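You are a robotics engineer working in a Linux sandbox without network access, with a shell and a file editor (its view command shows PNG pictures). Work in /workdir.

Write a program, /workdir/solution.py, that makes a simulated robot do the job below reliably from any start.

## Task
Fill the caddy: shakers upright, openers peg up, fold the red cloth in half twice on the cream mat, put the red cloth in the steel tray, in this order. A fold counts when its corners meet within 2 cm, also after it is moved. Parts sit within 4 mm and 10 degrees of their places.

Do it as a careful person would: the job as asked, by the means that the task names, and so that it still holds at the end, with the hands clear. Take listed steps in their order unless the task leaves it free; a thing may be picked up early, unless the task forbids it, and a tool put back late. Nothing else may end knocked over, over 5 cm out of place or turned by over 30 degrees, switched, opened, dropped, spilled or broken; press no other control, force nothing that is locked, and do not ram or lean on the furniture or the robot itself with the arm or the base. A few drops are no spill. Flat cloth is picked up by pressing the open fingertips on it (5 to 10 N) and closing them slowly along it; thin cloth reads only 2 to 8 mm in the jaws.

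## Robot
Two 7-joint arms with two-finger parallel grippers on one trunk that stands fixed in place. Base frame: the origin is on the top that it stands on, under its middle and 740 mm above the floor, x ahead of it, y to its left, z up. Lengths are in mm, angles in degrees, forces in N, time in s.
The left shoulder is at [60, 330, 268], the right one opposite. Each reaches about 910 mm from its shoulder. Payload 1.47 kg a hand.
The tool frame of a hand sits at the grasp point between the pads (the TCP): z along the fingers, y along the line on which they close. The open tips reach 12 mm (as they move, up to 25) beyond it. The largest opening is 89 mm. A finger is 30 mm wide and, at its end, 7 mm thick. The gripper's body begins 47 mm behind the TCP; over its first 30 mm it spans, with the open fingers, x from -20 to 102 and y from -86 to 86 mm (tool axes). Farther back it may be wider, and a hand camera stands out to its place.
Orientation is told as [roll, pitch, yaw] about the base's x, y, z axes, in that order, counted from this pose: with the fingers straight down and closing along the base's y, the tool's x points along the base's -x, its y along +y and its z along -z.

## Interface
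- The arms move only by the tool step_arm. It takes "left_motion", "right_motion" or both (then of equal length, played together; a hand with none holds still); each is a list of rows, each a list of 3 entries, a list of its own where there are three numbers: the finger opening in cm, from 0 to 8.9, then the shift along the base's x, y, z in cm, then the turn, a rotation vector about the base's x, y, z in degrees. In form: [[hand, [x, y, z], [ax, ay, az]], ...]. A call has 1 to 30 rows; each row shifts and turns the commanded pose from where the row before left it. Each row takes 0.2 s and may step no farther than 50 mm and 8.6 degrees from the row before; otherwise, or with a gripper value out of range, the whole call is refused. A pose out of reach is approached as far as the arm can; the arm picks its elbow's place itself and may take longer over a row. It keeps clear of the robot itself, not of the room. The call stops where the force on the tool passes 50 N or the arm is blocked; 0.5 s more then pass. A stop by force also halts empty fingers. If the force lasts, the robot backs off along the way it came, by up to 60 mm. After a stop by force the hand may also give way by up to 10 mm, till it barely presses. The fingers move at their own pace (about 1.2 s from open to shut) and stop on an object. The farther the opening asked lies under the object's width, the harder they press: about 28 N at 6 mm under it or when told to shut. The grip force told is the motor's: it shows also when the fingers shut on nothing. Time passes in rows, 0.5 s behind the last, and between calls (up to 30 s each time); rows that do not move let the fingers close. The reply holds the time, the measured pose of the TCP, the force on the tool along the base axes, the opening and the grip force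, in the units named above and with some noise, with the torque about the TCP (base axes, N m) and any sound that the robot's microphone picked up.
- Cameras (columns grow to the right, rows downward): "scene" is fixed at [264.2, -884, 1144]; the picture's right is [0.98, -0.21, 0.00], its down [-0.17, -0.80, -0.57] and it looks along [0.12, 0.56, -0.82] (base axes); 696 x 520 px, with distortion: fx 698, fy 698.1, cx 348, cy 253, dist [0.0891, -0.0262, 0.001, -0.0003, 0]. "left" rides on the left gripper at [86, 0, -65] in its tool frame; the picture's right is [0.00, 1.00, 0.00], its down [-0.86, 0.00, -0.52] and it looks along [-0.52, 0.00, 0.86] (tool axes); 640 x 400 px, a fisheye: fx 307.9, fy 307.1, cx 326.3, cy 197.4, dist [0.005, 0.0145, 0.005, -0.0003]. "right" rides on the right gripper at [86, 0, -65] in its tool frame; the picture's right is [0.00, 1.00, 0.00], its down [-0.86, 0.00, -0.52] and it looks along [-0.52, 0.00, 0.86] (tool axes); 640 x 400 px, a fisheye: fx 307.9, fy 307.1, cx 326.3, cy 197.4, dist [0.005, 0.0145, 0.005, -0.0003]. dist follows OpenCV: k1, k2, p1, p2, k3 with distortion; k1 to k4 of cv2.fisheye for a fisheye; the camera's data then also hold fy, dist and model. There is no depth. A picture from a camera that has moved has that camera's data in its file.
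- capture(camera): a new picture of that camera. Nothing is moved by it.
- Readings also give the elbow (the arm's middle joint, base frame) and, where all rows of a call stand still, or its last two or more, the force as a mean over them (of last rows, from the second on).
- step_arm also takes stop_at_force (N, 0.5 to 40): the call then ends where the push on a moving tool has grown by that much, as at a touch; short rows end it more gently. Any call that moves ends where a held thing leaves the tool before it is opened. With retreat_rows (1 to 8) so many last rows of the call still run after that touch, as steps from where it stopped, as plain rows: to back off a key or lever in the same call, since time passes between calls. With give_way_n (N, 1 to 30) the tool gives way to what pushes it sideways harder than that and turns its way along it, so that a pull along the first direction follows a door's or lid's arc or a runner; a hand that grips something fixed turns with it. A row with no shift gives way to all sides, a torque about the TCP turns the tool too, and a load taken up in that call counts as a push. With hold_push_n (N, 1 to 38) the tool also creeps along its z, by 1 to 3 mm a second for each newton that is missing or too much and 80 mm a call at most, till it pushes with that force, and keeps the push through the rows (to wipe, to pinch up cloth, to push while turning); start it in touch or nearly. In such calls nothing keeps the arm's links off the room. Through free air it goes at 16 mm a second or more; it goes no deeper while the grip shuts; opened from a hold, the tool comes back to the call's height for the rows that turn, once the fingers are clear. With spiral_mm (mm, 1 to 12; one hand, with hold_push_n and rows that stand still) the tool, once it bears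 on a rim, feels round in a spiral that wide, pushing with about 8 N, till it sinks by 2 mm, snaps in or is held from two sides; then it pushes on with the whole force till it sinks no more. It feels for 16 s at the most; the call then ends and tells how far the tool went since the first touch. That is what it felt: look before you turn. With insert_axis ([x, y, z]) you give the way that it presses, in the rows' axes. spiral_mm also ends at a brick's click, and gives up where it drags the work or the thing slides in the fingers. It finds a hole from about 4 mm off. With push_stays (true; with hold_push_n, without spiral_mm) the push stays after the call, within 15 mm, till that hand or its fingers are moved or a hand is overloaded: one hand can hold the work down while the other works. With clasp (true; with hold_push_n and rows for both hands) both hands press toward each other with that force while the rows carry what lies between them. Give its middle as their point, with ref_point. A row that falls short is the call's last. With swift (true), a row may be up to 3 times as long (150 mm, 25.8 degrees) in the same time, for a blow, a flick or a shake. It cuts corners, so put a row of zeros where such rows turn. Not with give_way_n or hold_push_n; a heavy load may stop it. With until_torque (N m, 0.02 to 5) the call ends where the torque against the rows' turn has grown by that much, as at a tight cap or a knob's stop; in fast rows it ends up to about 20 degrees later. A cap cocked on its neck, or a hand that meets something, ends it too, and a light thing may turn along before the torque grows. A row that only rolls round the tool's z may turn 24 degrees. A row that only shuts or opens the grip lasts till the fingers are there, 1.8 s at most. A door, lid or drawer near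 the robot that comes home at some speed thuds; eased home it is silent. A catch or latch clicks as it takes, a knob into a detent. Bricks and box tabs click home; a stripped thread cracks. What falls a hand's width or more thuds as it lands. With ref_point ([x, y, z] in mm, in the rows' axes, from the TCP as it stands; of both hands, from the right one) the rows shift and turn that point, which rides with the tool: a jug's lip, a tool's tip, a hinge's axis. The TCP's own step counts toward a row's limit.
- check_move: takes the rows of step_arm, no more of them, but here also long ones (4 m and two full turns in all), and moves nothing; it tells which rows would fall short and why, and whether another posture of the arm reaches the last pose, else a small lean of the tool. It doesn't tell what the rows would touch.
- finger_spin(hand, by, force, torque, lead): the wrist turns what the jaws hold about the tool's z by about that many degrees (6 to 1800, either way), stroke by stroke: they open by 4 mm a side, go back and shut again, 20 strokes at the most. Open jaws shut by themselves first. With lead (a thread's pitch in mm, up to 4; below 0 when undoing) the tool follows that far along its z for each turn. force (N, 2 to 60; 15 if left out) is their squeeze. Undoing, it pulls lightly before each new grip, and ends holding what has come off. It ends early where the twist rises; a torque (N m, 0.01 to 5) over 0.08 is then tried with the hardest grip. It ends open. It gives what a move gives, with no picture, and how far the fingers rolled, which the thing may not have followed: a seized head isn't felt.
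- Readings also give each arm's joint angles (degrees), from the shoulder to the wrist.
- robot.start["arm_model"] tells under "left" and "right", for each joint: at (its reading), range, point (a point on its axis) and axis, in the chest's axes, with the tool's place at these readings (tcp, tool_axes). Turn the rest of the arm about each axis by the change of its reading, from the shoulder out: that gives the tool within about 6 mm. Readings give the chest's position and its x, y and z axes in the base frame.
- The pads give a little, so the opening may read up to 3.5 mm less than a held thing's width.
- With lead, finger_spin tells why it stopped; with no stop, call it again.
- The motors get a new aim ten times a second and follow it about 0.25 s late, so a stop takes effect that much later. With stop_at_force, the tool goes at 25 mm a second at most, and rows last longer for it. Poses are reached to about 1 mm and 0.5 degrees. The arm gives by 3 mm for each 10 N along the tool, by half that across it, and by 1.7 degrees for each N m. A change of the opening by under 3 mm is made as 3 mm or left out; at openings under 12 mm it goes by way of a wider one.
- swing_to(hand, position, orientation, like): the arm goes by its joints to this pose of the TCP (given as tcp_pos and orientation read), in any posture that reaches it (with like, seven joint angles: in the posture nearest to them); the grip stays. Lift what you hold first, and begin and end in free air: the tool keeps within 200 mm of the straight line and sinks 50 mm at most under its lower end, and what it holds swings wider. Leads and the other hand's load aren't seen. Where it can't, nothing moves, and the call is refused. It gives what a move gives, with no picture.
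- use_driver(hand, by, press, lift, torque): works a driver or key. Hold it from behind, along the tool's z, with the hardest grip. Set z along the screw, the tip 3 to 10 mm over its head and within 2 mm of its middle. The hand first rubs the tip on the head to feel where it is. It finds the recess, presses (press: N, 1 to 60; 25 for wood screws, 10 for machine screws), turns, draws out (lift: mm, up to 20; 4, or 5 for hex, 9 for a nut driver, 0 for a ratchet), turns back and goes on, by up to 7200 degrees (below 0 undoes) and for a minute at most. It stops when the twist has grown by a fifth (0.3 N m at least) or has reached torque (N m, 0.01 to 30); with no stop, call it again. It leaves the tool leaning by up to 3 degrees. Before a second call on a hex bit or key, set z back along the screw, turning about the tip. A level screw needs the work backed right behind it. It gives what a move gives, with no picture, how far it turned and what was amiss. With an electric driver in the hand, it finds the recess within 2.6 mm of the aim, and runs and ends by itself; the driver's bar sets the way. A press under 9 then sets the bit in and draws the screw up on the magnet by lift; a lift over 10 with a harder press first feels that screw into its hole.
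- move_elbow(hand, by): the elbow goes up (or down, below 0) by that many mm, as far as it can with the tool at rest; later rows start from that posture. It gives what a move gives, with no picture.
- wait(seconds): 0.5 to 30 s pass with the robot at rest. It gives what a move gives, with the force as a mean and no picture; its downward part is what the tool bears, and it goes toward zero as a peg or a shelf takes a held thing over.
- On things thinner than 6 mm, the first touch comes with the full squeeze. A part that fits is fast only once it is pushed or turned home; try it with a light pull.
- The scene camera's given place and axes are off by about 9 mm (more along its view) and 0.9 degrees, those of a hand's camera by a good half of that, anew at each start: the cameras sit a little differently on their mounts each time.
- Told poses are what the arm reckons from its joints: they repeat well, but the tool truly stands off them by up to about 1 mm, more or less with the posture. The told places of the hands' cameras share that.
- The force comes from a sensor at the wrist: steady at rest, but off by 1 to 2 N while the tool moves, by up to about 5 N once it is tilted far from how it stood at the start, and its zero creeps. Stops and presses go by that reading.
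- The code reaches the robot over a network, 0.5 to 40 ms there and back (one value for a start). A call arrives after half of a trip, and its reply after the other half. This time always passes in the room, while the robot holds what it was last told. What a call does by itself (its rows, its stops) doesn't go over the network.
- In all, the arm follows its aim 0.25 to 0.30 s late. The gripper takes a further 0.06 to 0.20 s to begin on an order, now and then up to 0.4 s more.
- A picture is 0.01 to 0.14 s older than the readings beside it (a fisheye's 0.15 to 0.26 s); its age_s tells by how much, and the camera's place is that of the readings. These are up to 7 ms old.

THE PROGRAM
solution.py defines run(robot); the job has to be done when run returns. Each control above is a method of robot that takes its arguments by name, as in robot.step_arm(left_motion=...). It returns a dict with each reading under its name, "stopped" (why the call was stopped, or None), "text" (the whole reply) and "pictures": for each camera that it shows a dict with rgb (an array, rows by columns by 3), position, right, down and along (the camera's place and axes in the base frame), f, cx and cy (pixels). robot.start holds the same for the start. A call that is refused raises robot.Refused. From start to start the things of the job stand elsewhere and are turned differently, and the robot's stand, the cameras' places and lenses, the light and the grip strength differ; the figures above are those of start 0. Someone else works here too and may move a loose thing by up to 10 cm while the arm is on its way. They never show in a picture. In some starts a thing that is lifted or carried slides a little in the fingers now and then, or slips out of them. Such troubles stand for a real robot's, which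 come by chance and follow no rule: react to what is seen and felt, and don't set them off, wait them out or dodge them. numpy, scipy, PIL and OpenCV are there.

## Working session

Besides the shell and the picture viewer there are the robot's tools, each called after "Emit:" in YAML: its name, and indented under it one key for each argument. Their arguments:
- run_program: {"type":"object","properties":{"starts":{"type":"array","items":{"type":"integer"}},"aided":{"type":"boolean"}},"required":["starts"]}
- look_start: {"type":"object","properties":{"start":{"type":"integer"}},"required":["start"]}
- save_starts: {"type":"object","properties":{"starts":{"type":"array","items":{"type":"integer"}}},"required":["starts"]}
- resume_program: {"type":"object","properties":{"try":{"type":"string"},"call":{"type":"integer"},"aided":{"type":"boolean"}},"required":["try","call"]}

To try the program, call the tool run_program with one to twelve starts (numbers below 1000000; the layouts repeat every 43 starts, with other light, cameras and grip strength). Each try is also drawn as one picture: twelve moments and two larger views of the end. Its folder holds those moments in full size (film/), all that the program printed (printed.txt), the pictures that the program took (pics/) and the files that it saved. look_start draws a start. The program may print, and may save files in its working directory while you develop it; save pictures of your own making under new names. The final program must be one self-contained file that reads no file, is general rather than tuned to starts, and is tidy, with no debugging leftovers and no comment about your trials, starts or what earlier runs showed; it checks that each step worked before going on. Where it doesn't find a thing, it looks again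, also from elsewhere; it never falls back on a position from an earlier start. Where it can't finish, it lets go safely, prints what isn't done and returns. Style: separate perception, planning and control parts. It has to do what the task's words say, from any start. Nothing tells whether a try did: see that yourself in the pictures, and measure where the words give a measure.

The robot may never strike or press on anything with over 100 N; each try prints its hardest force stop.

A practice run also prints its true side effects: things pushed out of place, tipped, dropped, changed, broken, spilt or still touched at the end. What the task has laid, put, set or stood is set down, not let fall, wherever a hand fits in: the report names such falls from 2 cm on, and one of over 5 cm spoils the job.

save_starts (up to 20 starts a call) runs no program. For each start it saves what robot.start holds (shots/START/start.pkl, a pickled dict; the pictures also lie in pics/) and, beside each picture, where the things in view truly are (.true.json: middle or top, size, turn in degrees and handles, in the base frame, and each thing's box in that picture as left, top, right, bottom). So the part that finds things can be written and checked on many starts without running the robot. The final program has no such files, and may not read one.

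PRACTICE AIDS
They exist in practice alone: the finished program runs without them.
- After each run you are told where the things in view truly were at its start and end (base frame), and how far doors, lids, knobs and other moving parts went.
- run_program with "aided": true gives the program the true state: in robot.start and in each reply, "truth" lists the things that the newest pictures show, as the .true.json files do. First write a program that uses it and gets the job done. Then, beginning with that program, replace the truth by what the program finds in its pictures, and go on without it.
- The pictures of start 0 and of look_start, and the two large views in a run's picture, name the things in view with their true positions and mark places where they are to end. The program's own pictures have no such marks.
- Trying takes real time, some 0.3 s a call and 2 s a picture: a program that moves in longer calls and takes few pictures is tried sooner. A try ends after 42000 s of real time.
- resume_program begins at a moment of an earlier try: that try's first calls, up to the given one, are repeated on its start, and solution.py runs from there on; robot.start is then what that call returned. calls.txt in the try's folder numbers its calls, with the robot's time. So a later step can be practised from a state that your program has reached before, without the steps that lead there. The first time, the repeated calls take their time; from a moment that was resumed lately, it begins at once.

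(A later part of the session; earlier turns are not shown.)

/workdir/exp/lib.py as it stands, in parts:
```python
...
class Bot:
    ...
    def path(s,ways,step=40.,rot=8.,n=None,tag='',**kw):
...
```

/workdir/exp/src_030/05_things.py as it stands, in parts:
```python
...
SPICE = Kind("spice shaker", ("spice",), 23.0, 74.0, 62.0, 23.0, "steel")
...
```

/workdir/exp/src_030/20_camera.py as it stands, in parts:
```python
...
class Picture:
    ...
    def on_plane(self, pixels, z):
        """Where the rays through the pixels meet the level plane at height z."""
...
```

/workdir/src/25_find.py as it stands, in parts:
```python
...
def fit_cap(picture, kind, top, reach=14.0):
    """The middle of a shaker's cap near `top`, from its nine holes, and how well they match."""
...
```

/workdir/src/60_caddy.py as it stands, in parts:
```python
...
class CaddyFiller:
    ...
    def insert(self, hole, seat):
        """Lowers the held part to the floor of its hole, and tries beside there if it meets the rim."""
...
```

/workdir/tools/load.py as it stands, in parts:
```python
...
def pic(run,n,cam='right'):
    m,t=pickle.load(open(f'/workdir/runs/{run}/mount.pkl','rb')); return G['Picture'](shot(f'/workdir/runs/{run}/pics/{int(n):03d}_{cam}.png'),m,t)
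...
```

```bash
cd /workdir; cut -c1-230 runs/034_start21/out.txt | grep -v swing_to | grep -v capture | grep -v "step_arm.* r p.*w[0-9.]* g0.*s)$" | sed 's/ j\[.*\] ([0-9]*s)//' | head -90
```

```text
{}
#1 [3.7] step_arm11  l p[260.7, 329.5, 341.1] o[-0.1, -0.1, 60.0] F[-0.1, -0.1, 0.1] w88.8 g0.0
  seen salt shaker [  48.5 -204.5    0. ] (array([  50.3, -202.4,    0. ]), 0.0)
  again 0.57 [ 0. -2.  0.]
#25 [68.8] step_arm1  r p[51.4, -197.2, 62.5] o[0.0, -32.0, -110.0] F[0.0, 0.2, 0.4] w35.9 g27.6
#26 [70.7] step_arm17  r p[108.0, -211.1, 105.5] o[-0.3, -32.2, -132.2] F[0.3, 0.2, 0.4] w27.5 g0.5 STOP stopped in row 6 (right hand): the held thing left the tool; the commanded 
Looking again, because a move was stopped: stopped in row 6 (right hand): the held thing left the tool; the commanded pose is now the measured one.
  check 0.88 [] 1
  seen salt shaker [  67.5 -203.     0. ] (array([  67.3, -202.8,    0. ]), 0.0)
  again 0.41 [0. 0. 0.]
#55 [129.7] step_arm1  r p[68.5, -197.5, 62.0] o[0.5, -32.2, -100.5] F[-0.4, 0.3, 0.4] w35.9 g27.3
#56 [134.2] step_arm18  r p[176.2, -349.1, 105.7] o[-0.3, -31.7, 160.7] F[-0.3, 0.0, -0.6] w35.9 g27.5
  caddy [ 271.3 -386.3   32. ] 0.4 share 0.89 shift [-0.3  0.5  0. ]
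#58 [136.0] step_arm5  r p[176.5, -388.4, 106.3] o[0.1, -32.1, 160.0] F[-0.5, 0.3, -0.5] w35.9 g27.3
#59 [136.8] step_arm1  r p[176.5, -388.3, 106.1] o[0.1, -32.0, 160.6] F[-0.3, 0.3, -0.5] w35.9 g27.3
#60 [140.8] step_arm17 {'stop_at_force': 4.0} r p[176.2, -389.7, 68.2] o[0.1, -32.1, 160.1] F[-0.5, -0.1, 0.7] w35.9 g27.7 STOP stopped in row 17 (right hand): the force on the tool changed 
  inserted 0 [-0.1 -0.9  0.2]
#61 [141.6] step_arm1  r p[176.1, -389.9, 68.7] o[0.1, -32.0, 160.1] F[-0.1, -0.2, -0.3] w35.9 g27.6
  seen mint shaker [ 253.  -312.5    0. ] (array([ 252.4, -311.2,    0. ]), 0.0)
  again 0.94 [-2.  0.  0.]
#71 [157.1] step_arm1  r p[256.6, -312.3, 63.3] o[-0.1, -21.6, 170.3] F[-0.4, 0.1, 0.2] w28.4 g27.3
#72 [159.7] step_arm7  r p[233.1, -366.9, 107.8] o[-0.2, -22.0, 170.3] F[-0.4, 0.2, -0.5] w28.4 g27.6
  caddy [ 271.3 -386.6   32. ] 0.0 share 0.89 shift [-0.  -0.3  0. ]
#74 [161.7] step_arm6  r p[273.0, -387.2, 107.3] o[0.1, -22.1, 170.6] F[-0.3, 0.2, -0.2] w28.4 g27.7
#75 [162.5] step_arm1  r p[273.1, -387.2, 107.4] o[0.1, -22.1, 170.6] F[-0.3, 0.2, -0.3] w28.4 g27.6
#76 [166.3] step_arm17 {'stop_at_force': 4.0} r p[273.0, -387.8, 69.4] o[0.1, -22.1, 170.1] F[-0.4, 0.0, 0.5] w28.4 g27.2 STOP stopped in row 16 (right hand): the force on the tool changed by 
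  inserted 2 [-0.  -0.4  0.1]
#77 [167.1] step_arm1  r p[273.0, -387.7, 70.3] o[0.1, -22.1, 170.1] F[0.2, -0.1, -0.3] w28.4 g27.5
  seen spice shaker [ 336.5 -275.5    0. ] (array([ 336.1, -275.5,    0. ]), 0.0)
  again 0.92 [0. 0. 0.]
#86 [181.6] step_arm1  r p[338.3, -275.3, 62.4] o[0.2, -11.8, -170.2] F[-0.2, 0.2, 0.0] w45.1 g27.4
#87 [183.6] step_arm8  r p[334.2, -328.7, 107.2] o[0.0, -12.0, 174.9] F[-0.3, 0.4, -0.1] w38.3 g0.1 STOP stopped in row 5 (right hand): the held thing left the tool; the commanded 
Looking again, because a move was stopped: stopped in row 5 (right hand): the held thing left the tool; the commanded pose is now the measured one.
  check 0.76 [0, 2] 1
  seen spice shaker [ 354.7 -271.4   23. ] (array([ 351.7, -272.1,   23. ]), 0.0)
  again 0.4 [-2.  -0.4  0. ]
#114 [235.4] step_arm1  r p[400.9, -262.2, 37.6] o[0.1, -25.0, -168.3] F[-0.7, 0.0, 0.8] w45.1 g26.9
#115 [240.3] step_arm21  r p[470.1, -460.3, 94.8] o[-0.3, 65.2, -89.8] F[-0.5, 0.1, -0.7] w45.1 g27.3
  caddy [ 270.6 -386.2   32. ] 0.2 share 0.79 shift [-0.8 -0.1  0. ]
#117 [242.6] step_arm7  r p[368.3, -400.3, 93.3] o[0.3, 64.8, -89.2] F[-0.6, 0.2, 0.2] w45.6 g27.4
#118 [243.3] step_arm1  r p[368.3, -400.3, 93.3] o[0.4, 64.7, -89.2] F[-0.5, 0.4, 0.1] w45.6 g27.4
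#119 [244.3] step_arm17 {'stop_at_force': 4.0} r p[368.4, -400.8, 93.2] o[-0.1, 65.2, -89.7] F[-0.7, -0.2, -0.1] w45.6 g27.2 STOP stopped in row 2 (right hand): the force on the tool changed 
#120 [245.3] step_arm17 {'stop_at_force': 4.0} r p[368.5, -400.6, 93.2] o[0.0, 65.2, -89.6] F[-0.8, 0.0, 0.0] w45.6 g27.0 STOP stopped in row 2 (right hand): the force on the tool changed by 
  rim 4 0 0 [-0.2 -0.1 37.1]
#121 [246.1] step_arm1  r p[369.6, -400.1, 99.5] o[-0.1, 65.2, -89.7] F[-0.5, 0.1, -0.9] w45.6 g27.8
#122 [246.9] step_arm1  r p[368.5, -402.2, 99.2] o[-0.1, 65.3, -89.6] F[-0.9, 0.9, -0.8] w45.6 g27.5
#123 [248.1] step_arm18 {'stop_at_force': 4.0} r p[369.2, -403.4, 93.2] o[0.4, 64.8, -89.7] F[-0.9, -0.4, 0.4] w45.6 g27.4 STOP stopped in row 3 (right hand): the force on the tool changed by
#124 [249.1] step_arm17 {'stop_at_force': 4.0} r p[368.7, -403.2, 93.4] o[0.5, 64.8, -89.5] F[-0.6, 0.0, 0.1] w45.6 g28.0 STOP stopped in row 2 (right hand): the force on the tool changed by 
  rim 4 2 0 [ 0.  -2.7 37.3]
#125 [249.9] step_arm1  r p[368.1, -402.5, 99.5] o[-0.6, 64.6, -90.0] F[-0.7, 0.1, -0.9] w45.6 g27.4
#126 [250.6] step_arm1  r p[368.6, -398.8, 99.3] o[-0.1, 65.2, -89.5] F[-0.5, -0.6, -0.8] w45.6 g27.3
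#127 [251.9] step_arm18 {'stop_at_force': 4.0} r p[368.6, -398.3, 93.3] o[0.0, 65.2, -90.0] F[-0.7, -0.3, 0.8] w45.6 g27.7 STOP stopped in row 4 (right hand): the force on the tool changed by
#128 [252.8] step_arm17 {'stop_at_force': 4.0} r p[368.5, -398.4, 93.2] o[0.3, 65.2, -89.5] F[-0.8, -0.1, 0.5] w45.6 g27.8 STOP stopped in row 2 (right hand): the force on the tool changed by
  rim 4 -2 0 [-0.2  2.1 37.1]
#129 [253.6] step_arm1  r p[368.1, -398.5, 99.2] o[0.2, 65.2, -89.6] F[-0.7, -0.2, -1.0] w45.6 g27.7
#130 [254.6] step_arm1  r p[369.0, -403.9, 98.7] o[-0.3, 64.5, -89.5] F[-0.5, 0.9, -0.5] w45.6 g27.7
#131 [255.8] step_arm18 {'stop_at_force': 4.0} r p[369.6, -405.1, 93.4] o[0.0, 64.8, -89.7] F[-0.8, -0.3, 0.5] w45.6 g27.1 STOP stopped in row 4 (right hand): the force on the tool changed by
#132 [256.8] step_arm17 {'stop_at_force': 4.0} r p[369.2, -404.6, 93.4] o[0.4, 64.8, -89.4] F[0.0, -0.4, 0.5] w45.6 g28.0 STOP stopped in row 2 (right hand): the force on the tool changed by 
  rim 4 4 0 [ 0.5 -4.1 37.3]
#133 [257.6] step_arm1  r p[368.6, -404.2, 99.4] o[-0.1, 65.2, -89.9] F[-0.6, -0.2, -1.0] w45.6 g27.4
#134 [258.3] step_arm1  r p[368.4, -396.5, 99.5] o[0.0, 65.2, -89.8] F[-0.8, -0.8, -1.0] w45.6 g27.4
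#135 [259.5] step_arm18 {'stop_at_force': 4.0} r p[368.6, -396.3, 93.4] o[0.4, 64.8, -88.8] F[-0.7, -0.2, 0.3] w45.6 g27.7 STOP stopped in row 3 (right hand): the force on the tool changed by
#136 [260.6] step_arm17 {'stop_at_force': 4.0} r p[368.7, -397.1, 93.0] o[0.0, 65.2, -89.7] F[-0.9, -0.2, 0.6] w45.6 g27.7 STOP stopped in row 2 (right hand): the force on the tool changed by
  rim 4 -4 0 [ 0.   3.4 36.9]
#137 [261.3] step_arm1  r p[368.4, -396.5, 99.3] o[-0.1, 65.2, -89.8] F[-0.6, 0.1, -1.0] w45.6 g27.5
#138 [262.1] step_arm1  r p[370.2, -400.5, 98.9] o[0.1, 65.3, -89.7] F[-0.5, 0.6, -1.1] w45.6 g27.8
#139 [263.3] step_arm18 {'stop_at_force': 4.0} r p[371.0, -401.1, 93.2] o[0.3, 64.9, -89.5] F[-1.1, -0.4, 0.4] w45.6 g28.0 STOP stopped in row 3 (right hand): the force on the tool changed by
#140 [264.3] step_arm17 {'stop_at_force': 4.0} r p[370.5, -400.5, 93.2] o[0.4, 64.8, -89.4] F[-0.6, -0.5, 0.0] w45.6 g27.3 STOP stopped in row 2 (right hand): the force on the tool changed by
  rim 4 0 1.6 [ 1.8  0.  37.1]
#141 [265.1] step_arm1  r p[369.9, -400.3, 99.6] o[-0.7, 64.6, -90.4] F[-0.5, 0.2, -1.2] w45.6 g26.9
#142 [265.9] step_arm1  r p[367.4, -400.4, 99.2] o[0.5, 64.8, -88.8] F[0.2, 0.0, -0.8] w45.6 g27.8
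#143 [267.1] step_arm18 {'stop_at_force': 4.0} r p[367.2, -400.8, 93.3] o[0.3, 65.3, -89.6] F[-0.8, 0.0, 0.6] w45.6 g27.4 STOP stopped in row 4 (right hand): the force on the tool changed by 
#144 [268.1] step_arm17 {'stop_at_force': 4.0} r p[367.3, -400.9, 93.3] o[0.1, 65.3, -89.7] F[-0.7, 0.0, 0.3] w45.6 g27.9 STOP stopped in row 2 (right hand): the force on the tool changed by 
  rim 4 0 -1.6 [-1.4 -0.4 37.2]
#145 [268.8] step_arm1  r p[366.4, -400.6, 99.3] o[-0.7, 65.0, -90.4] F[0.2, -0.1, -1.1] w45.6 g27.3
#146 [269.6] step_arm1  r p[369.1, -406.4, 98.6] o[0.5, 65.0, -88.7] F[-0.6, 0.9, -0.9] w45.6 g28.1
#147 [270.9] step_arm18 {'stop_at_force': 4.0} r p[369.2, -406.1, 93.3] o[0.6, 64.9, -89.3] F[-0.8, -0.1, 0.4] w45.6 g27.6 STOP stopped in row 4 (right hand): the force on the tool changed by
#148 [271.9] step_arm17 {'stop_at_force': 4.0} r p[369.2, -406.8, 93.0] o[-0.9, 65.2, -90.5] F[-0.4, 0.0, 0.9] w45.6 g27.5 STOP stopped in row 2 (right hand): the force on the tool changed by
  rim 4 6 0 [ 0.5 -6.3 36.9]
#149 [272.6] step_arm1  r p[367.8, -407.0, 98.5] o[-1.1, 65.1, -90.8] F[-0.6, 0.0, -1.1] w45.6 g27.3
#150 [273.4] step_arm1  r p[368.5, -394.5, 99.3] o[0.6, 64.8, -88.7] F[-0.4, -0.7, -0.4] w45.6 g27.1
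#151 [274.6] step_arm18 {'stop_at_force': 4.0} r p[369.6, -394.5, 93.1] o[0.0, 65.3, -89.7] F[-1.1, 0.0, 1.0] w45.6 g27.6 STOP stopped in row 3 (right hand): the force on the tool changed by 
#152 [275.6] step_arm17 {'stop_at_force': 4.0} r p[369.3, -394.7, 93.1] o[0.1, 65.3, -89.7] F[-0.6, -0.1, 0.8] w45.6 g27.5 STOP stopped in row 2 (right hand): the force on the tool changed by
  rim 4 -6 0 [ 0.6  5.8 37. ]
#153 [276.4] step_arm1  r p[367.4, -393.8, 98.7] o[-0.9, 65.0, -90.6] F[-0.5, 0.4, -1.3] w45.1 g27.6
#154 [278.1] step_arm19  r p[468.2, -376.8, 106.6] o[-6.7, 44.1, -111.1] F[0.4, 1.0, -0.4] w35.1 g0.1 STOP stopped in row 6 (right hand): the force on the tool passed its limit at 64 NOTE ['h
#155 [279.4] step_arm18 {'stop_at_force': 4.0} r p[466.7, -377.8, 93.4] o[-6.8, 44.1, -111.4] F[-0.1, 0.3, -0.3] w38.1 g0.1 STOP stopped in row 4 (right hand): the force on the tool changed b
#156 [280.2] step_arm1  r p[466.9, -377.9, 94.1] o[-6.7, 44.1, -111.4] F[-0.3, 0.1, -0.3] w38.1 g0.0 NOTE ['stops so far: 1, the hardest at 64 N']
#157 [281.4] step_arm1  r p[466.9, -377.9, 94.1] o[-6.7, 44.1, -111.4] F[-0.4, 0.1, -0.4] w54.8 g0.0 NOTE ['stops so far: 1, the hardest at 64 N']
#158 [282.4] step_arm2  r p[462.8, -394.7, 112.7] o[-6.7, 44.1, -111.4] F[-0.3, 0.4, -0.7] w54.8 g0.0 NOTE ['stops so far: 1, the hardest at 64 N']
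```

View /workdir/runs/034_start21/film.png

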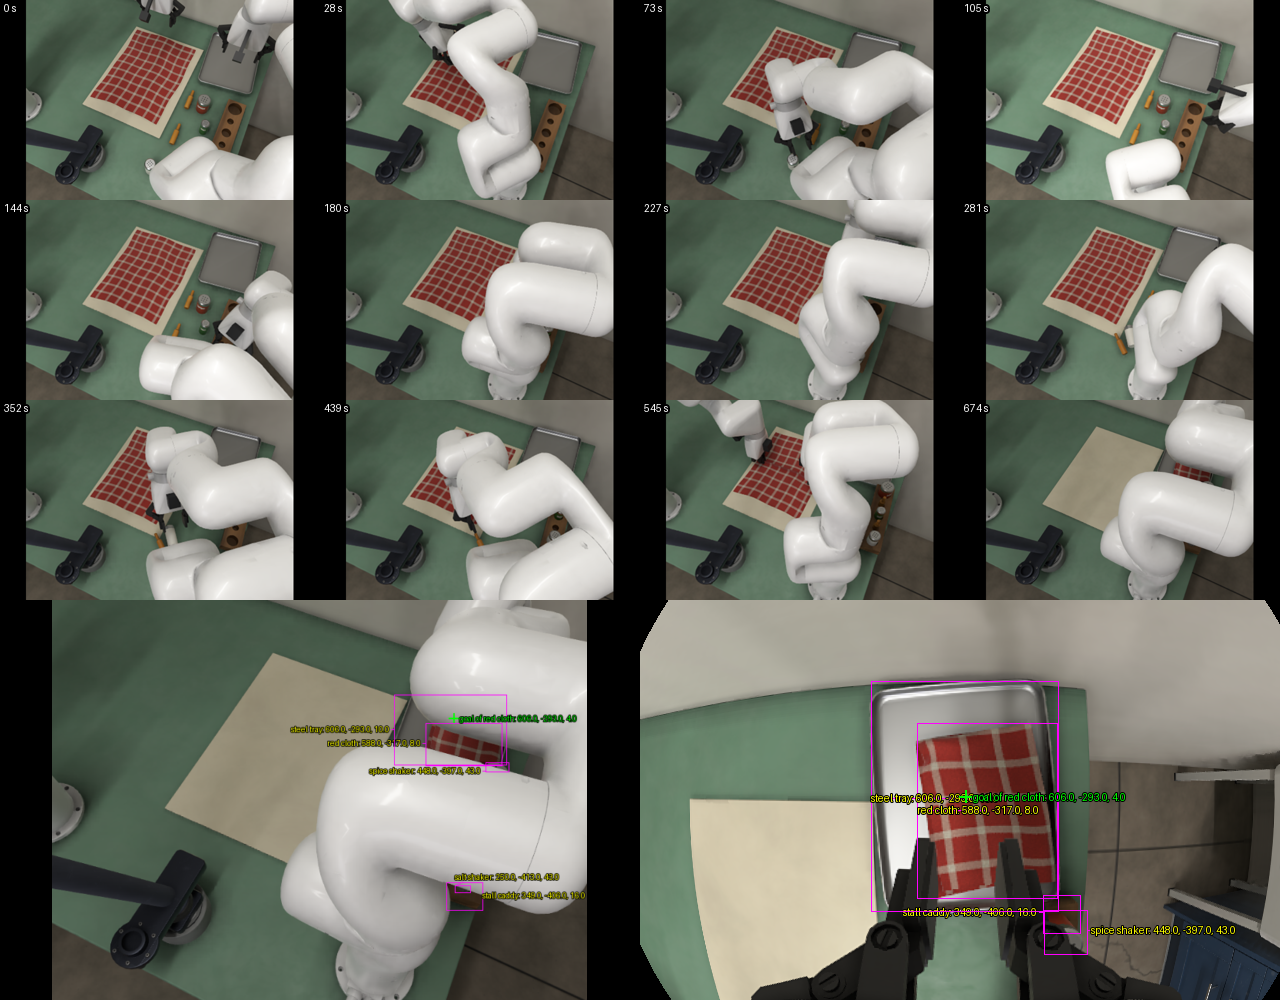

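```bash
cd /workdir; grep -n "capture" runs/034_start21/calls.txt | sed -n 14,26p | cut -c1-100; cat tools/load.py; cat > /tmp/m.py <<'E'
import sys; sys.path.insert(0,'/workdir/tools')
import glob,cv2,numpy as np
run=sys.argv[1]; ids=sys.argv[2:]
ims=[cv2.imread(f'/workdir/runs/{run}/pics/{i}_right.png') for i in ids]
for im,i in zip(ims,ids): cv2.putText(im,i,(5,20),0,0.7,(0,255,255),2)
while len(ims)%2: ims.append(ims[0]*0)
cv2.imwrite('/workdir/view/m.png',np.vstack([np.hstack(ims[i:i+2]) for i in range(0,len(ims),2)]))
E
cp /tmp/m.py tools/m.py; ls runs/034_start21/pics | grep png | sed -n 18,32p | tr '\n' ' '
```

```text
57:57 134.2 s capture
67:67 150.5 s capture
69:69 152.2 s capture
73:73 159.7 s capture
82:82 174.8 s capture
84:84 176.7 s capture
94:94 193.7 s capture
97:97 199.2 s capture
101:101 205.5 s capture
106:106 217.1 s capture
110:110 229.7 s capture
112:112 231.4 s capture
116:116 240.3 s capture
import sys,glob,json,pickle,cv2,numpy as np,os
G={}
exec(''.join(open(f).read() for f in sorted(glob.glob('/workdir/src/*.py'))),G)
def shot(path):
    j=json.load(open(path.replace('.png','.json'))); j['rgb']=cv2.imread(path)[...,::-1].copy(); return j
def pic(run,n,cam='right'):
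    m,t=pickle.load(open(f'/workdir/runs/{run}/mount.pkl','rb')); return G['Picture'](shot(f'/workdir/runs/{run}/pics/{int(n):03d}_{cam}.png'),m,t)
def pics(run,cam='right'): return sorted(int(os.path.basename(f)[:3]) for f in glob.glob(f'/workdir/runs/{run}/pics/*_{cam}.png'))[1:]
globals().update({k:v for k,v in G.items() if not k.startswith('__')})
def captures(run,cam='right'):
    """spy call number -> picture number"""
    ns=[n for n,name,kw,r in pickle.load(open(f'/workdir/runs/{run}/log.pkl','rb')) if name=='capture' and kw['camera']==cam]
    return dict(zip(ns,pics(run,cam)))
def stages(run): return pickle.load(open(f'/workdir/runs/{run}/stages.pkl','rb'))['S']
def stage_pic(run,s,cam='right'):
    c=captures(run,cam); return pic(run,c[max(n for n in c if n<=s['n'])],cam)
def topview(p,g):
    px=p.project(g.points).astype(np.float32); return cv2.remap(p.shot['rgb'][...,::-1],px[...,0],px[...,1],1)
083_right.png 086_right.png 090_right.png 101_right.png 103_right.png 115_right.png 118_right.png 123_right.png 129_right.png 134_right.png 136_right.png 141_right.png 191_right.png 194_right.png 199_right.png 
```

```bash
cd /workdir; sed -n '/def silhouette\|def part_/,$p' src/25_find.py | head -5; grep -n "^def \|^class " src/25_find.py src/20_camera.py
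```

```text
src/25_find.py:11:def find_box(pictures, colours, size, z, margin, last=None):
src/25_find.py:27:def box_outline(size, spacing=5.0):
src/25_find.py:38:def fit_edges(pictures, guess, points, normals, step_across, reaches):
src/25_find.py:74:def find_sheet(pictures, colours, size, z, last):
src/25_find.py:84:def find_mat(pictures, last=None):
src/25_find.py:88:def find_tray(pictures, last=None, contents=()):
src/25_find.py:92:def hidden(eye, points, parts):
src/25_find.py:103:def fit_caddy(pictures, guess, filled=(), held=()):
src/25_find.py:126:def find_caddy(pictures, filled=(), held=()):
src/25_find.py:135:def shaker_scores(pictures, kind, grid):
src/25_find.py:152:def lying_scores(pictures, kind, grid):
src/25_find.py:164:def draw_part(picture, part):
src/25_find.py:182:def likeness(pictures, part):
src/25_find.py:205:def fit_part(pictures, part, steps):
src/25_find.py:220:def peaks(scores, grid, count):
src/25_find.py:229:def find_parts(pictures, kind, floor, middle=PARTS_MIDDLE, size=PARTS_SIZE):
src/25_find.py:253:def fit_cap(picture, kind, top, reach=14.0):
src/25_find.py:277:def measure_part(pictures, part):
src/25_find.py:289:def filled_holes(pictures, caddy):
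src/25_find.py:300:def cloth_mask(pictures, grid):
src/25_find.py:311:def find_wall(pictures, mat):
src/25_find.py:320:def outermost(points, direction):
src/25_find.py:324:def find_cloth(pictures, near, angle):
src/25_find.py:337:def find_cloth_corner(picture, near, direction):
src/25_find.py:348:def cloth_shift(picture, cloth, corners):
src/25_find.py:356:def find_cloth_edge(picture, point, direction):
src/20_camera.py:18:def log_colours(rgb):
src/20_camera.py:24:def table_colour(shots):
src/20_camera.py:33:class Picture:
src/20_camera.py:89:def mean_share(pictures, colours, points):
src/20_camera.py:95:class Grid:
src/20_camera.py:110:def peak(scores):
src/20_camera.py:120:def correlate(view, kernel):
src/20_camera.py:124:def kernel_axes(reach, pitch, angle):
src/20_camera.py:132:def contrast_kernel(inside, margin, pitch):
src/20_camera.py:138:def calibrate_mount(from_above, from_aside, table, cloth_middle):
src/20_camera.py:149:def refine_mount(mount, from_above, from_aside, table, grid):
```

```bash
cd /workdir; python3 tools/m.py 034_start21 134 136 141 191; sed -n 90,298p src/25_find.py; sed -n 1,110p src/20_camera.py
```

```text
def hidden(eye, points, parts):
    """Which of the points lie behind the pieces of the parts that rise over the caddy, seen from `eye`."""
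    rays = unit(points - eye)
    mask = np.zeros(points.shape[:-1], bool)
    for part in parts:
        for along in np.linspace(max(CADDY_TOP - part.foot[2], 0), part.kind.length, 6):
            middle = part.foot + part.axis * along - eye
            mask |= np.linalg.norm(np.cross(rays, middle), axis=-1) < part.kind.radius + 2
    return mask


def fit_caddy(pictures, guess, filled=(), held=()):
    """The caddy, laid on the rims of its empty holes and on its outline, and the share that fits."""
    parts = [*held, *(seated(guess, hole) for hole in filled)]
    points, normals = [], []
    for hole, (_, along, radius) in enumerate(HOLES):
        if hole not in filled:
            round_about = ring(np.zeros(3), 1.0, int(20 + 2 * radius))[:, :2]
            points.append(round_about * radius + (along, 0))
            normals.append(-round_about)
    border, outward = box_outline(np.array(CADDY_SIZE), 4.0)
    rims = np.arange(sum(map(len, points)) + len(border)) < sum(map(len, points))

    def step_across(picture, profiles):
        bright = picture.sample(picture.brightness, profiles)
        side_seen = ((picture.position - profiles[:, 0]) * (profiles[:, -1] - profiles[:, 0])).sum(axis=1) > 0
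        wood = picture.share(["wood"], profiles)
        values = np.where((rims | side_seen)[:, None], bright, wood)
        return np.where(hidden(picture.position, profiles, parts) | np.isnan(wood), np.nan, values)

    return fit_edges(pictures, guess, np.concatenate([*points, border]), np.concatenate([*normals, outward]),
                     step_across, (6.0, 3.0, 1.5))


def find_caddy(pictures, filled=(), held=()):
    """The caddy, or None. Its holes tell which way round it stands."""
    box, score = find_box(pictures, ["wood"], CADDY_SIZE, CADDY_TOP, 12.0)
    if score < 0.25:
        return None
    fits = [fit_caddy(pictures, replace(box, angle=box.angle + turn), filled, held) for turn in (0, 180)]
    return max(fits, key=lambda fit: fit[1])[0]


def shaker_scores(pictures, kind, grid):
    """How much each place of the grid looks like an upright shaker of this kind (up to 1)."""
    cap = grid.points + UP * kind.length
    along, across = kernel_axes(kind.radius + 12, grid.pitch, 0)
    kernel = contrast_kernel(np.hypot(along, across) <= kind.radius, 9.0, grid.pitch)
    scores = correlate(mean_share(pictures, ["steel"], cap), kernel)
    body, views = 0.0, 0.0
    for picture, z in itertools.product(pictures, (6.0, 16.0, 26.0)):
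        points = grid.points + UP * z
        ray = picture.position - points
        past_cap = np.hypot(ray[..., 0], ray[..., 1]) * (kind.body - z) / ray[..., 2] > kind.radius
        share = np.where(past_cap, picture.share(kind.colours[:1], points), np.nan)
        body, views = body + np.nan_to_num(share), views + np.isfinite(share)
    body = ndimage.uniform_filter((body + 0.5) / (views + 1.0), 3)
    return np.sqrt(np.maximum(scores, 0) * body)


def lying_scores(pictures, kind, grid):
    """How much each place of the grid looks like the body of a lying part (up to 1), and at which angle."""
    view = mean_share(pictures, kind.colours, grid.points + UP * kind.radius)
    angles = np.arange(0, 180, 12)
    scores = []
    for angle in angles:
        along, across = kernel_axes(kind.length / 2 + kind.radius + 10, grid.pitch, angle)
        inside = (abs(along) <= kind.body / 2) & (abs(across) <= kind.radius)
        scores.append(correlate(view, contrast_kernel(inside, 9.0, grid.pitch)))
    return np.max(scores, axis=0), angles[np.argmax(scores, axis=0)]


def draw_part(picture, part):
    """The window of a picture in which a part would show, and in it the masks of its body,
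    of its head and of a band round both."""
    kind = part.kind
    pieces = [(3, -7, kind.length + 7, kind.radius + 7), (2, kind.body, kind.length, kind.head_radius),
              (1, 0, kind.body, kind.radius)]
    if (picture.position - part.foot) @ part.axis > kind.body:
        pieces[1:] = pieces[:0:-1]
    outlines = [picture.project(np.concatenate([part.circle(end, radius, 16) for end in ends]))
                for _, *ends, radius in pieces]
    size = picture.brightness.shape[::-1]
    low, high = (np.clip(bound(outlines[0], axis=0), 0, size).astype(int) for bound in (np.min, np.max))
    canvas = np.zeros((high - low)[::-1] + 1, np.uint8)
    for (label, *_), outline in zip(pieces, outlines):
        cv2.fillConvexPoly(canvas, cv2.convexHull(np.int32((outline - low) * 16)), label, shift=4)
    return np.s_[low[1]:high[1], low[0]:high[0]], [canvas[:-1, :-1] == label for label in (1, 2, 3)]


def likeness(pictures, part):
    """How well a part, drawn into the pictures, agrees with them (up to 1)."""
    kind = part.kind
    samples = []
    for picture in pictures:
        window, (body, head, band) = draw_part(picture, part)
        table, own, head_colour = (sum(picture.shares[colour][window] for colour in colours)
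                                   for colours in (["table"], kind.colours, [kind.head_colour]))
        matt = body | head if part.upright or kind is OPENER else body      # a lying cap mirrors the table
        shade = picture.brightness[window]
        shade = shade[head] - np.median(shade[body]) if body.any() else np.zeros(0)
        samples.append((table[matt], own[band], own[body], head_colour[head], shade))
    values = [np.concatenate(sample) for sample in zip(*samples)]
    values = [value[np.isfinite(value)] for value in values]
    if min(map(len, values)) < 20:
        return 0.0
    on_table, spill, body_share, head_share = (value.mean() for value in values[:4])
    score = (1 - on_table - spill) * np.sqrt(min(body_share / 0.4, 1) * min(head_share / 0.4, 1))
    if kind is SALT and not part.upright:                                   # only its shade tells the cap from the foot
        score *= np.clip(0.6 - 2 * np.median(values[4]), 0.6, 1)
    return float(score)


def fit_part(pictures, part, steps):
    """The part shifted and turned, in ever smaller steps, to agree best with the pictures; and its likeness."""
    best = likeness(pictures, part)
    for step in steps:
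        moves = [(heading(bearing(part.axis) + angle) * step, 0.0) for angle in (0, 90, 180, 270)]
        moves += [] if part.upright else [(np.zeros(3), turn * step) for turn in (-2, 2)]
        for _ in range(4):
            trials = [part.shifted(*move) for move in moves]
            scores = [likeness(pictures, trial) for trial in trials]
            if max(scores) <= best:
                break
            best, part = max(scores), trials[int(np.argmax(scores))]
    return part, best


def peaks(scores, grid, count):
    """The highest separate peaks of the scores on a grid, as (row, column) cells."""
    scores, cells = scores.copy(), []
    while len(cells) < count and scores.max() > 0.2:
        cells.append(np.unravel_index(np.argmax(scores), scores.shape))
        scores[np.linalg.norm(grid.points - grid.points[cells[-1]], axis=2) < 30] = 0
    return cells


def find_parts(pictures, kind, floor, middle=PARTS_MIDDLE, size=PARTS_SIZE):
    """The parts of this kind that the pictures show, the surest first.
    floor(points) tells the height on which a part would rest there."""
    grid = Grid(level(middle, 0), size, 2.5)
    near_table = ndimage.uniform_filter(mean_share(pictures, ["table", "cloth"], grid.points), 55) > 0.15
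    grid.points[..., 2] = floor(grid.points)
    lying, angles = lying_scores(pictures, kind, grid)
    guesses = []
    for cell in peaks(lying * near_table, grid, 4):
        for axis in (heading(angles[cell]), -heading(angles[cell])):
            guesses.append(Part(kind, grid.points[cell] + UP * kind.radius - axis * kind.body / 2, axis))
    if kind is not OPENER:
        standing = shaker_scores(pictures, kind, grid) * near_table * (grid.points[..., 2] < CADDY_TOP)
        guesses += [Part(kind, grid.points[cell], UP) for cell in peaks(standing, grid, 3)]
    fits = [fit_part(pictures, guess, (4.0, 2.0)) for guess in guesses]
    # From one side a standing shaker looks like a lying one, so the lying one has to fit better.
    fits = [(part, score * (1.0 if part.upright or kind is OPENER else 0.85)) for part, score in fits]
    found = []
    for part, score in sorted(fits, key=lambda fit: -fit[1]):
        if score > 0.55 and all(np.linalg.norm(part.middle - other.middle) > kind.radius + 14 for other in found):
            found.append(part)
    return found


def fit_cap(picture, kind, top, reach=14.0):
    """The middle of a shaker's cap near `top`, from its nine holes, and how well they match."""
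    spacing = 0.36 * kind.radius
    grid = Grid(top, (2 * reach + 4 * spacing,) * 2, 0.3)
    view = picture.sample(picture.brightness, grid.points)
    if np.isnan(view).mean() > 0.3:
        return top, 0.0
    view = np.nan_to_num(view - np.nanmean(view)).astype(np.float32)
    view -= cv2.GaussianBlur(view, (0, 0), spacing * 0.6 / grid.pitch)
    near = np.linalg.norm(grid.points - top, axis=2) <= reach
    found = []
    for angle in range(0, 90, 5):
        along, across = kernel_axes(1.95 * spacing, grid.pitch, angle)
        disc = np.hypot(along, across) <= 1.95 * spacing
        holes = sum(np.exp(-((along - i * spacing) ** 2 + (across - j * spacing) ** 2) / 2.6)
                    for i, j in itertools.product((-1, 0, 1), repeat=2))
        kernel = disc * (holes[disc].mean() - holes)
        spread = correlate(view ** 2, disc) - correlate(view, disc) ** 2 / disc.sum()
        scores = correlate(view, kernel) / np.sqrt(np.maximum(spread, 1e-2) * (kernel ** 2).sum())
        found.append(peak(np.where(near, scores, -1.0)))
    cell, score = max(found, key=lambda item: item[1])
    return grid.place(cell), score


def measure_part(pictures, part):
    """A part measured from close by, or None if the pictures do not show it well.
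    A shaker is told by the holes in its cap, and by its outline only from several sides."""
    outline, agreement = fit_part(pictures, part, (4.0, 2.0, 1.0, 0.5))
    if part.upright:
        top, score = fit_cap(pictures[-1], part.kind, part.foot + UP * CAP_HOLES_HEIGHT)
        foot = level(top, part.foot[2])
        if score > 0.6 or (score > 0.4 and agreement > 0.5 and np.linalg.norm(foot - outline.foot) < 3):
            return replace(part, foot=foot)
    return outline if agreement > 0.65 and (len(pictures) > 1 or not part.upright) else None


def filled_holes(pictures, caddy):
    """The holes in which any of the pictures from above shows their parts."""
    filled = set()
    for hole in range(len(HOLES)):
        part = seated(caddy, hole)
        top = ring(part.foot + UP * part.kind.length, 0.65 * part.kind.head_radius, 16)
        if any(mean_share([picture], [part.kind.head_colour], top).mean() > 0.5 for picture in pictures):
            filled.add(hole)
    return frozenset(filled)



# ---------------------------------------------------------------- perception: pictures

# log(R/G) and log(B/G) of each surface less those of the table, and how widely each varies.
COLOURS = {
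    "table": ((0.00, 0.00), (0.05, 0.05)),
    "cream": ((0.24, 0.03), (0.05, 0.04)),
    "steel": ((0.22, 0.13), (0.05, 0.04)),
    "wood": ((0.47, -0.16), (0.06, 0.07)),
    "orange": ((0.55, -0.48), (0.08, 0.12)),
    "spice": ((0.92, -0.18), (0.16, 0.08)),
    "mint": ((-0.32, -0.50), (0.12, 0.16)),
    "cloth": ((0.90, 0.06), (0.28, 0.05)),
}


def log_colours(rgb):
    """Per pixel: log(R/G), log(B/G) and log(G)."""
    red, green, blue = cv2.split(np.log(cv2.GaussianBlur(rgb.astype(np.float32), (0, 0), 0.9) + 6))
    return np.dstack([red - green, blue - green, green])


def table_colour(shots):
    """The table's colour in this light: the median of the greenish pixels."""
    pixels = np.concatenate([log_colours(shot["rgb"]).reshape(-1, 3) for shot in shots])
    greenish = (pixels[:, 0] < -0.1) & (pixels[:, 1] < 0.05) & (pixels[:, 2] > 3.5)
    if greenish.mean() < 0.02:
        raise Failure("the table is not in view")
    return np.median(pixels[greenish], axis=0)


class Picture:
    """A fisheye picture with its camera. `mount` corrects the told place of the camera:
    a shift in mm and a turn in degrees, both in the camera's axes."""

    def __init__(self, shot, mount, table):
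        self.shot = shot
        self.table = table
        told = np.array([shot["right"], shot["down"], shot["along"]], float).T
        self.position = np.array(shot["position"], float) + told @ mount[:3]
        self.axes = told @ Rotation.from_rotvec(mount[3:], degrees=True).as_matrix()
        self.focus = np.array([shot["f"], shot["fy"]])
        self.middle = np.array([shot["cx"], shot["cy"]])

    @cached_property
    def brightness(self):
        grey = self.shot["rgb"].astype(np.float32).mean(axis=2)
        return np.log(cv2.GaussianBlur(grey, (0, 0), 0.7) + 6)

    @cached_property
    def shares(self):
        """For each surface, how surely each pixel shows it; NaN on the black fingers."""
        seen = log_colours(self.shot["rgb"]) - self.table
        odds = {name: (1 + (((seen[..., :2] - mean) / spread) ** 2).sum(axis=2) / 4) ** -4
                for name, (mean, spread) in COLOURS.items()}
        total = sum(odds.values()) + 0.002
        black = (seen[..., 2] < -0.9) & (np.hypot(seen[..., 0] - 0.22, seen[..., 1] - 0.13) < 0.25)
        total[ndimage.binary_dilation(ndimage.binary_opening(black, iterations=4), iterations=3)] = np.nan
        return {name: value / total for name, value in odds.items()}

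    def _distorted(self, angle):
        return angle * np.polyval([*self.shot["dist"][::-1], 1.0], angle ** 2)

    def project(self, points):
        seen = (points - self.position) @ self.axes
        aside = np.hypot(seen[..., 0], seen[..., 1]) + 1e-9
        scale = self._distorted(np.minimum(np.arctan2(aside, seen[..., 2]), 1.6)) / aside
        return seen[..., :2] * scale[..., None] * self.focus + self.middle

    def on_plane(self, pixels, z):
        """Where the rays through the pixels meet the level plane at height z."""
        flat = (pixels - self.middle) / self.focus
        radius = np.linalg.norm(flat, axis=-1, keepdims=True) + 1e-9
        angles = np.linspace(0.0, 1.6, 800)
        angle = np.interp(radius, self._distorted(angles), angles)
        rays = np.concatenate([flat / radius * np.sin(angle), np.cos(angle)], -1) @ self.axes.T
        return self.position + rays * (z - self.position[2]) / np.minimum(rays[..., 2:], -1e-3)

    def sample(self, layer, points):
        """The values of a per-pixel layer where the points appear; NaN outside the picture."""
        pixels = self.project(points)
        return ndimage.map_coordinates(layer, [pixels[..., 1], pixels[..., 0]], order=1, cval=np.nan)

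    def share(self, colours, points):
        return self.sample(sum(self.shares[colour] for colour in set(colours)), points)


def mean_share(pictures, colours, points):
    """How surely the points have one of the colours, over the pictures that show them."""
    shares = np.array([picture.share(colours, points) for picture in pictures])
    return (np.nansum(shares, axis=0) / np.maximum(np.isfinite(shares).sum(axis=0), 1)).astype(np.float32)


class Grid:
    """A level raster of points round a middle; its columns run along `angle`."""

    def __init__(self, middle, size, pitch, angle=0.0):
        self.steps = np.array([heading(angle), heading(angle + 90)]) * pitch
        self.shape = np.round(np.array(size) / pitch).astype(int) | 1
        self.origin = middle - (self.shape - 1) / 2 @ self.steps
        self.pitch = pitch
        self.points = self.place(np.stack(np.meshgrid(*map(np.arange, self.shape)), -1))

    def place(self, cells):
        """The points at (column, row) cells."""
        return self.origin + np.asarray(cells) @ self.steps


def peak(scores):
```

View /workdir/view/m.png

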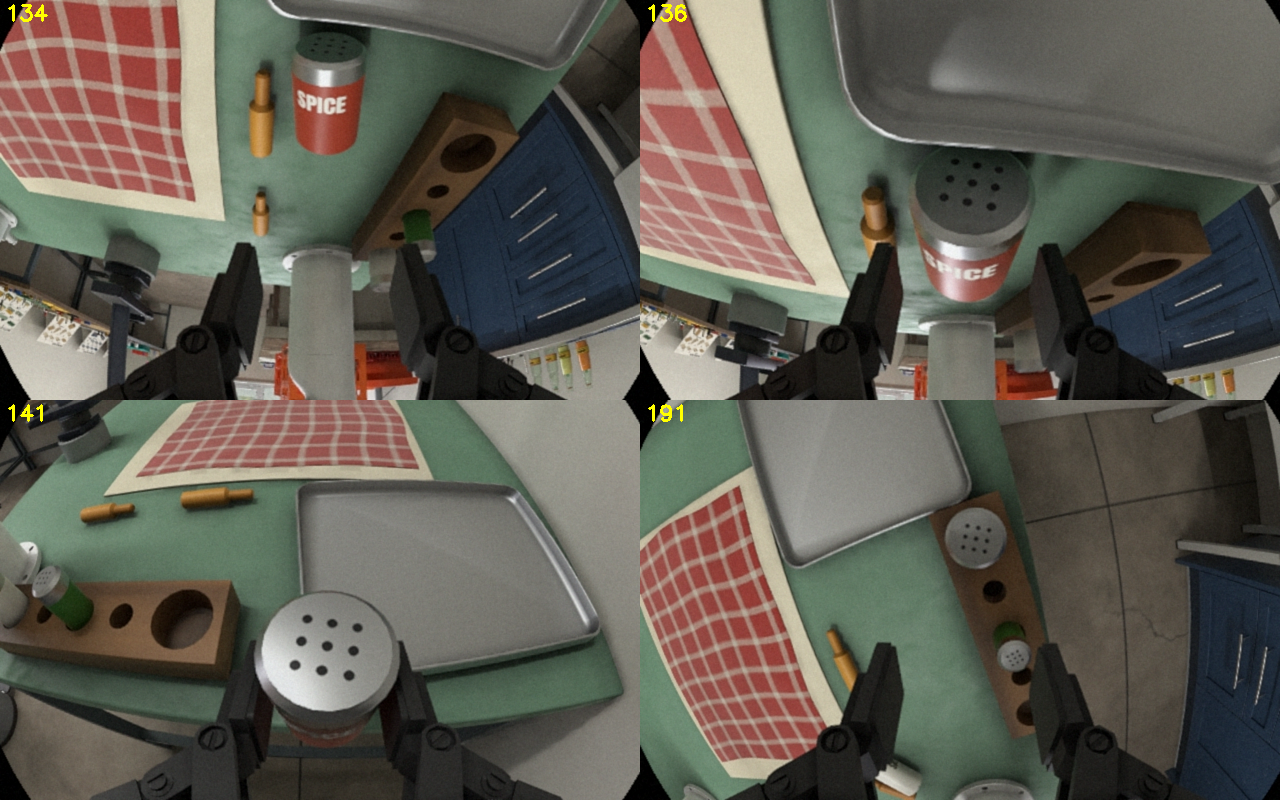

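```bash
cd /workdir; cat > /tmp/a.py <<'E'
import sys; sys.path.insert(0,'/workdir/tools')
from load import *
p=pic('034_start21',141)
print(p.position.round(1))
px=np.array([327.,249.])
for z in range(70,135,5):
    top=p.on_plane(px,z); t,s=fit_cap(p,SPICE,top); print(z,t.round(1),round(s,2))
E
python3 /tmp/a.py; echo; cat runs/03[0-4]_*/out.txt runs/02*/out.txt 2>/dev/null | grep "^  inserted" | sed 's/.*\[//; s/\]//' | awk '{print int($3+100.5)-100}' | sort -n | uniq -c | tr '\n' ';'; echo; grep -c "^  rim" runs/0[23]*/out.txt | grep -v ":0" | tr '\n' ' '; echo; grep -h "left the tool" runs/0[23]*/out.txt | grep "^#" | sed 's/ j\[.*\] ([0-9]*s)//' | cut -c1-150
```

```text
[ 469.7 -484.1  205.4]
70 [ 470.4 -421.4   70. ] 0.52
75 [ 470.4 -423.7   75. ] 0.57
80 [ 465.6 -419.    80. ] 0.58
85 [ 474.9 -435.1   85. ] 0.59
90 [ 474.8 -437.2   90. ] 0.54
95 [ 474.6 -439.3   95. ] 0.44
100 [ 481.  -427.9  100. ] 0.42
105 [ 470.2 -437.6  105. ] 0.58
110 [ 470.2 -439.9  110. ] 0.79
115 [ 470.2 -442.2  115. ] 0.93
120 [ 470.1 -444.5  120. ] 0.93
125 [ 470.1 -446.8  125. ] 0.79
130 [ 470.1 -449.1  130. ] 0.55

      5 -2;     17 -1;     75 0;     16 1;      3 2;      2 3;      1 5;
runs/034_start21/out.txt:9 
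#24 [56.5] step_arm2  r p[510.2, -92.7, 36.5] o[4.0, -0.2, -1.6] F[-0.4, 0.4, 3.3] w3.1 g6.6 STOP stopped in row 2 (right hand): the held thing left t
#47 [84.6] step_arm3  r p[519.9, -108.0, 52.6] o[5.9, -0.3, 1.0] F[0.0, -0.3, -0.8] w2.9 g21.2 STOP stopped in row 3 (right hand): the held thing left
#37 [74.3] step_arm3  r p[517.5, -87.6, 61.9] o[5.8, -0.2, -0.2] F[0.2, -0.3, -0.4] w0.0 g16.6 STOP stopped in row 3 (right hand): the held thing left
#26 [58.4] step_arm2  r p[502.6, -96.1, 35.9] o[8.2, -0.1, -1.2] F[0.2, 0.0, 1.3] w5.5 g4.2 STOP stopped in row 2 (right hand): the held thing left th
#26 [59.6] step_arm3  r p[512.2, -98.4, 54.7] o[6.3, -0.1, -0.2] F[0.1, -0.1, -0.1] w0.0 g13.1 STOP stopped in row 3 (right hand): the held thing left
#25 [64.3] step_arm14 {'hold_push_n': 6} l p[586.4, -112.6, 34.7] o[-7.1, 0.7, 177.8] F[-0.3, 0.1, 3.0] w3.2 g4.5 STOP stopped in row 14 (right hand):
#27 [63.3] step_arm3  l p[583.5, -105.3, 53.5] o[-10.9, 0.0, 178.4] F[0.1, 0.4, -0.2] w0.0 g20.3 STOP stopped in row 3 (right hand): the held thing le
#28 [69.2] step_arm3  l p[589.5, -104.1, 48.8] o[-7.8, 0.0, -179.7] F[0.3, 0.3, 0.1] w3.0 g10.6 STOP stopped in row 3 (right hand): the held thing lef
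#25 [65.6] step_arm14 {'hold_push_n': 6} l p[589.9, -110.7, 35.9] o[-7.0, 1.0, 179.0] F[0.6, 0.4, 5.6] w3.2 g10.8 STOP stopped in row 14 (right hand):
#24 [62.4] step_arm14 {'hold_push_n': 6} l p[587.3, -113.1, 34.7] o[-5.4, 0.5, 178.0] F[0.1, 0.5, 5.6] w4.0 g9.9 STOP stopped in row 13 (right hand): 
#49 [129.3] step_arm15 {'hold_push_n': 7.0} l p[383.8, 58.0, 31.5] o[0.3, 0.0, -139.8] F[0.0, 0.2, 0.9] w18.8 g0.5 STOP stopped in row 10 (left hand):
#55 [138.1] step_arm3  l p[366.4, 125.2, 55.7] o[-0.2, 0.1, -139.2] F[0.0, -0.2, 0.0] w2.4 g4.6 STOP stopped in row 3 (right hand): the held thing lef
#427 [880.5] step_arm3  l p[501.6, 107.5, 54.2] o[-3.8, 0.2, -135.7] F[0.1, -0.1, 0.3] w0.0 g0.0 STOP stopped in row 3 (left hand): the held thing lef
#26 [70.7] step_arm17  r p[108.0, -211.1, 105.5] o[-0.3, -32.2, -132.2] F[0.3, 0.2, 0.4] w27.5 g0.5 STOP stopped in row 6 (right hand): the held thing
#87 [183.6] step_arm8  r p[334.2, -328.7, 107.2] o[0.0, -12.0, 174.9] F[-0.3, 0.4, -0.1] w38.3 g0.1 STOP stopped in row 5 (right hand): the held thing
#56 [121.9] step_arm9  r p[350.5, -311.9, 108.2] o[-0.1, 0.3, -173.8] F[-0.3, 0.0, 0.3] w28.5 g0.1 STOP stopped in row 5 (right hand): the held thing 
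#113 [228.8] step_arm23  r p[520.6, -145.4, 95.5] o[-0.1, -6.7, -112.3] F[-0.2, -0.3, -0.3] w11.5 g0.0 STOP stopped in row 7 (right hand): the held th
#39 [93.3] step_arm9  r p[275.2, -332.5, 107.4] o[-0.4, -11.7, -179.0] F[-0.2, -0.1, 0.6] w20.7 g0.1 STOP stopped in row 6 (right hand): the held thin
#422 [773.6] step_arm30  r p[276.6, -268.8, 137.1] o[7.5, -4.9, 63.2] F[0.3, 0.2, -0.1] w20.7 g0.1 STOP stopped in row 9 (right hand): the held thing 
```

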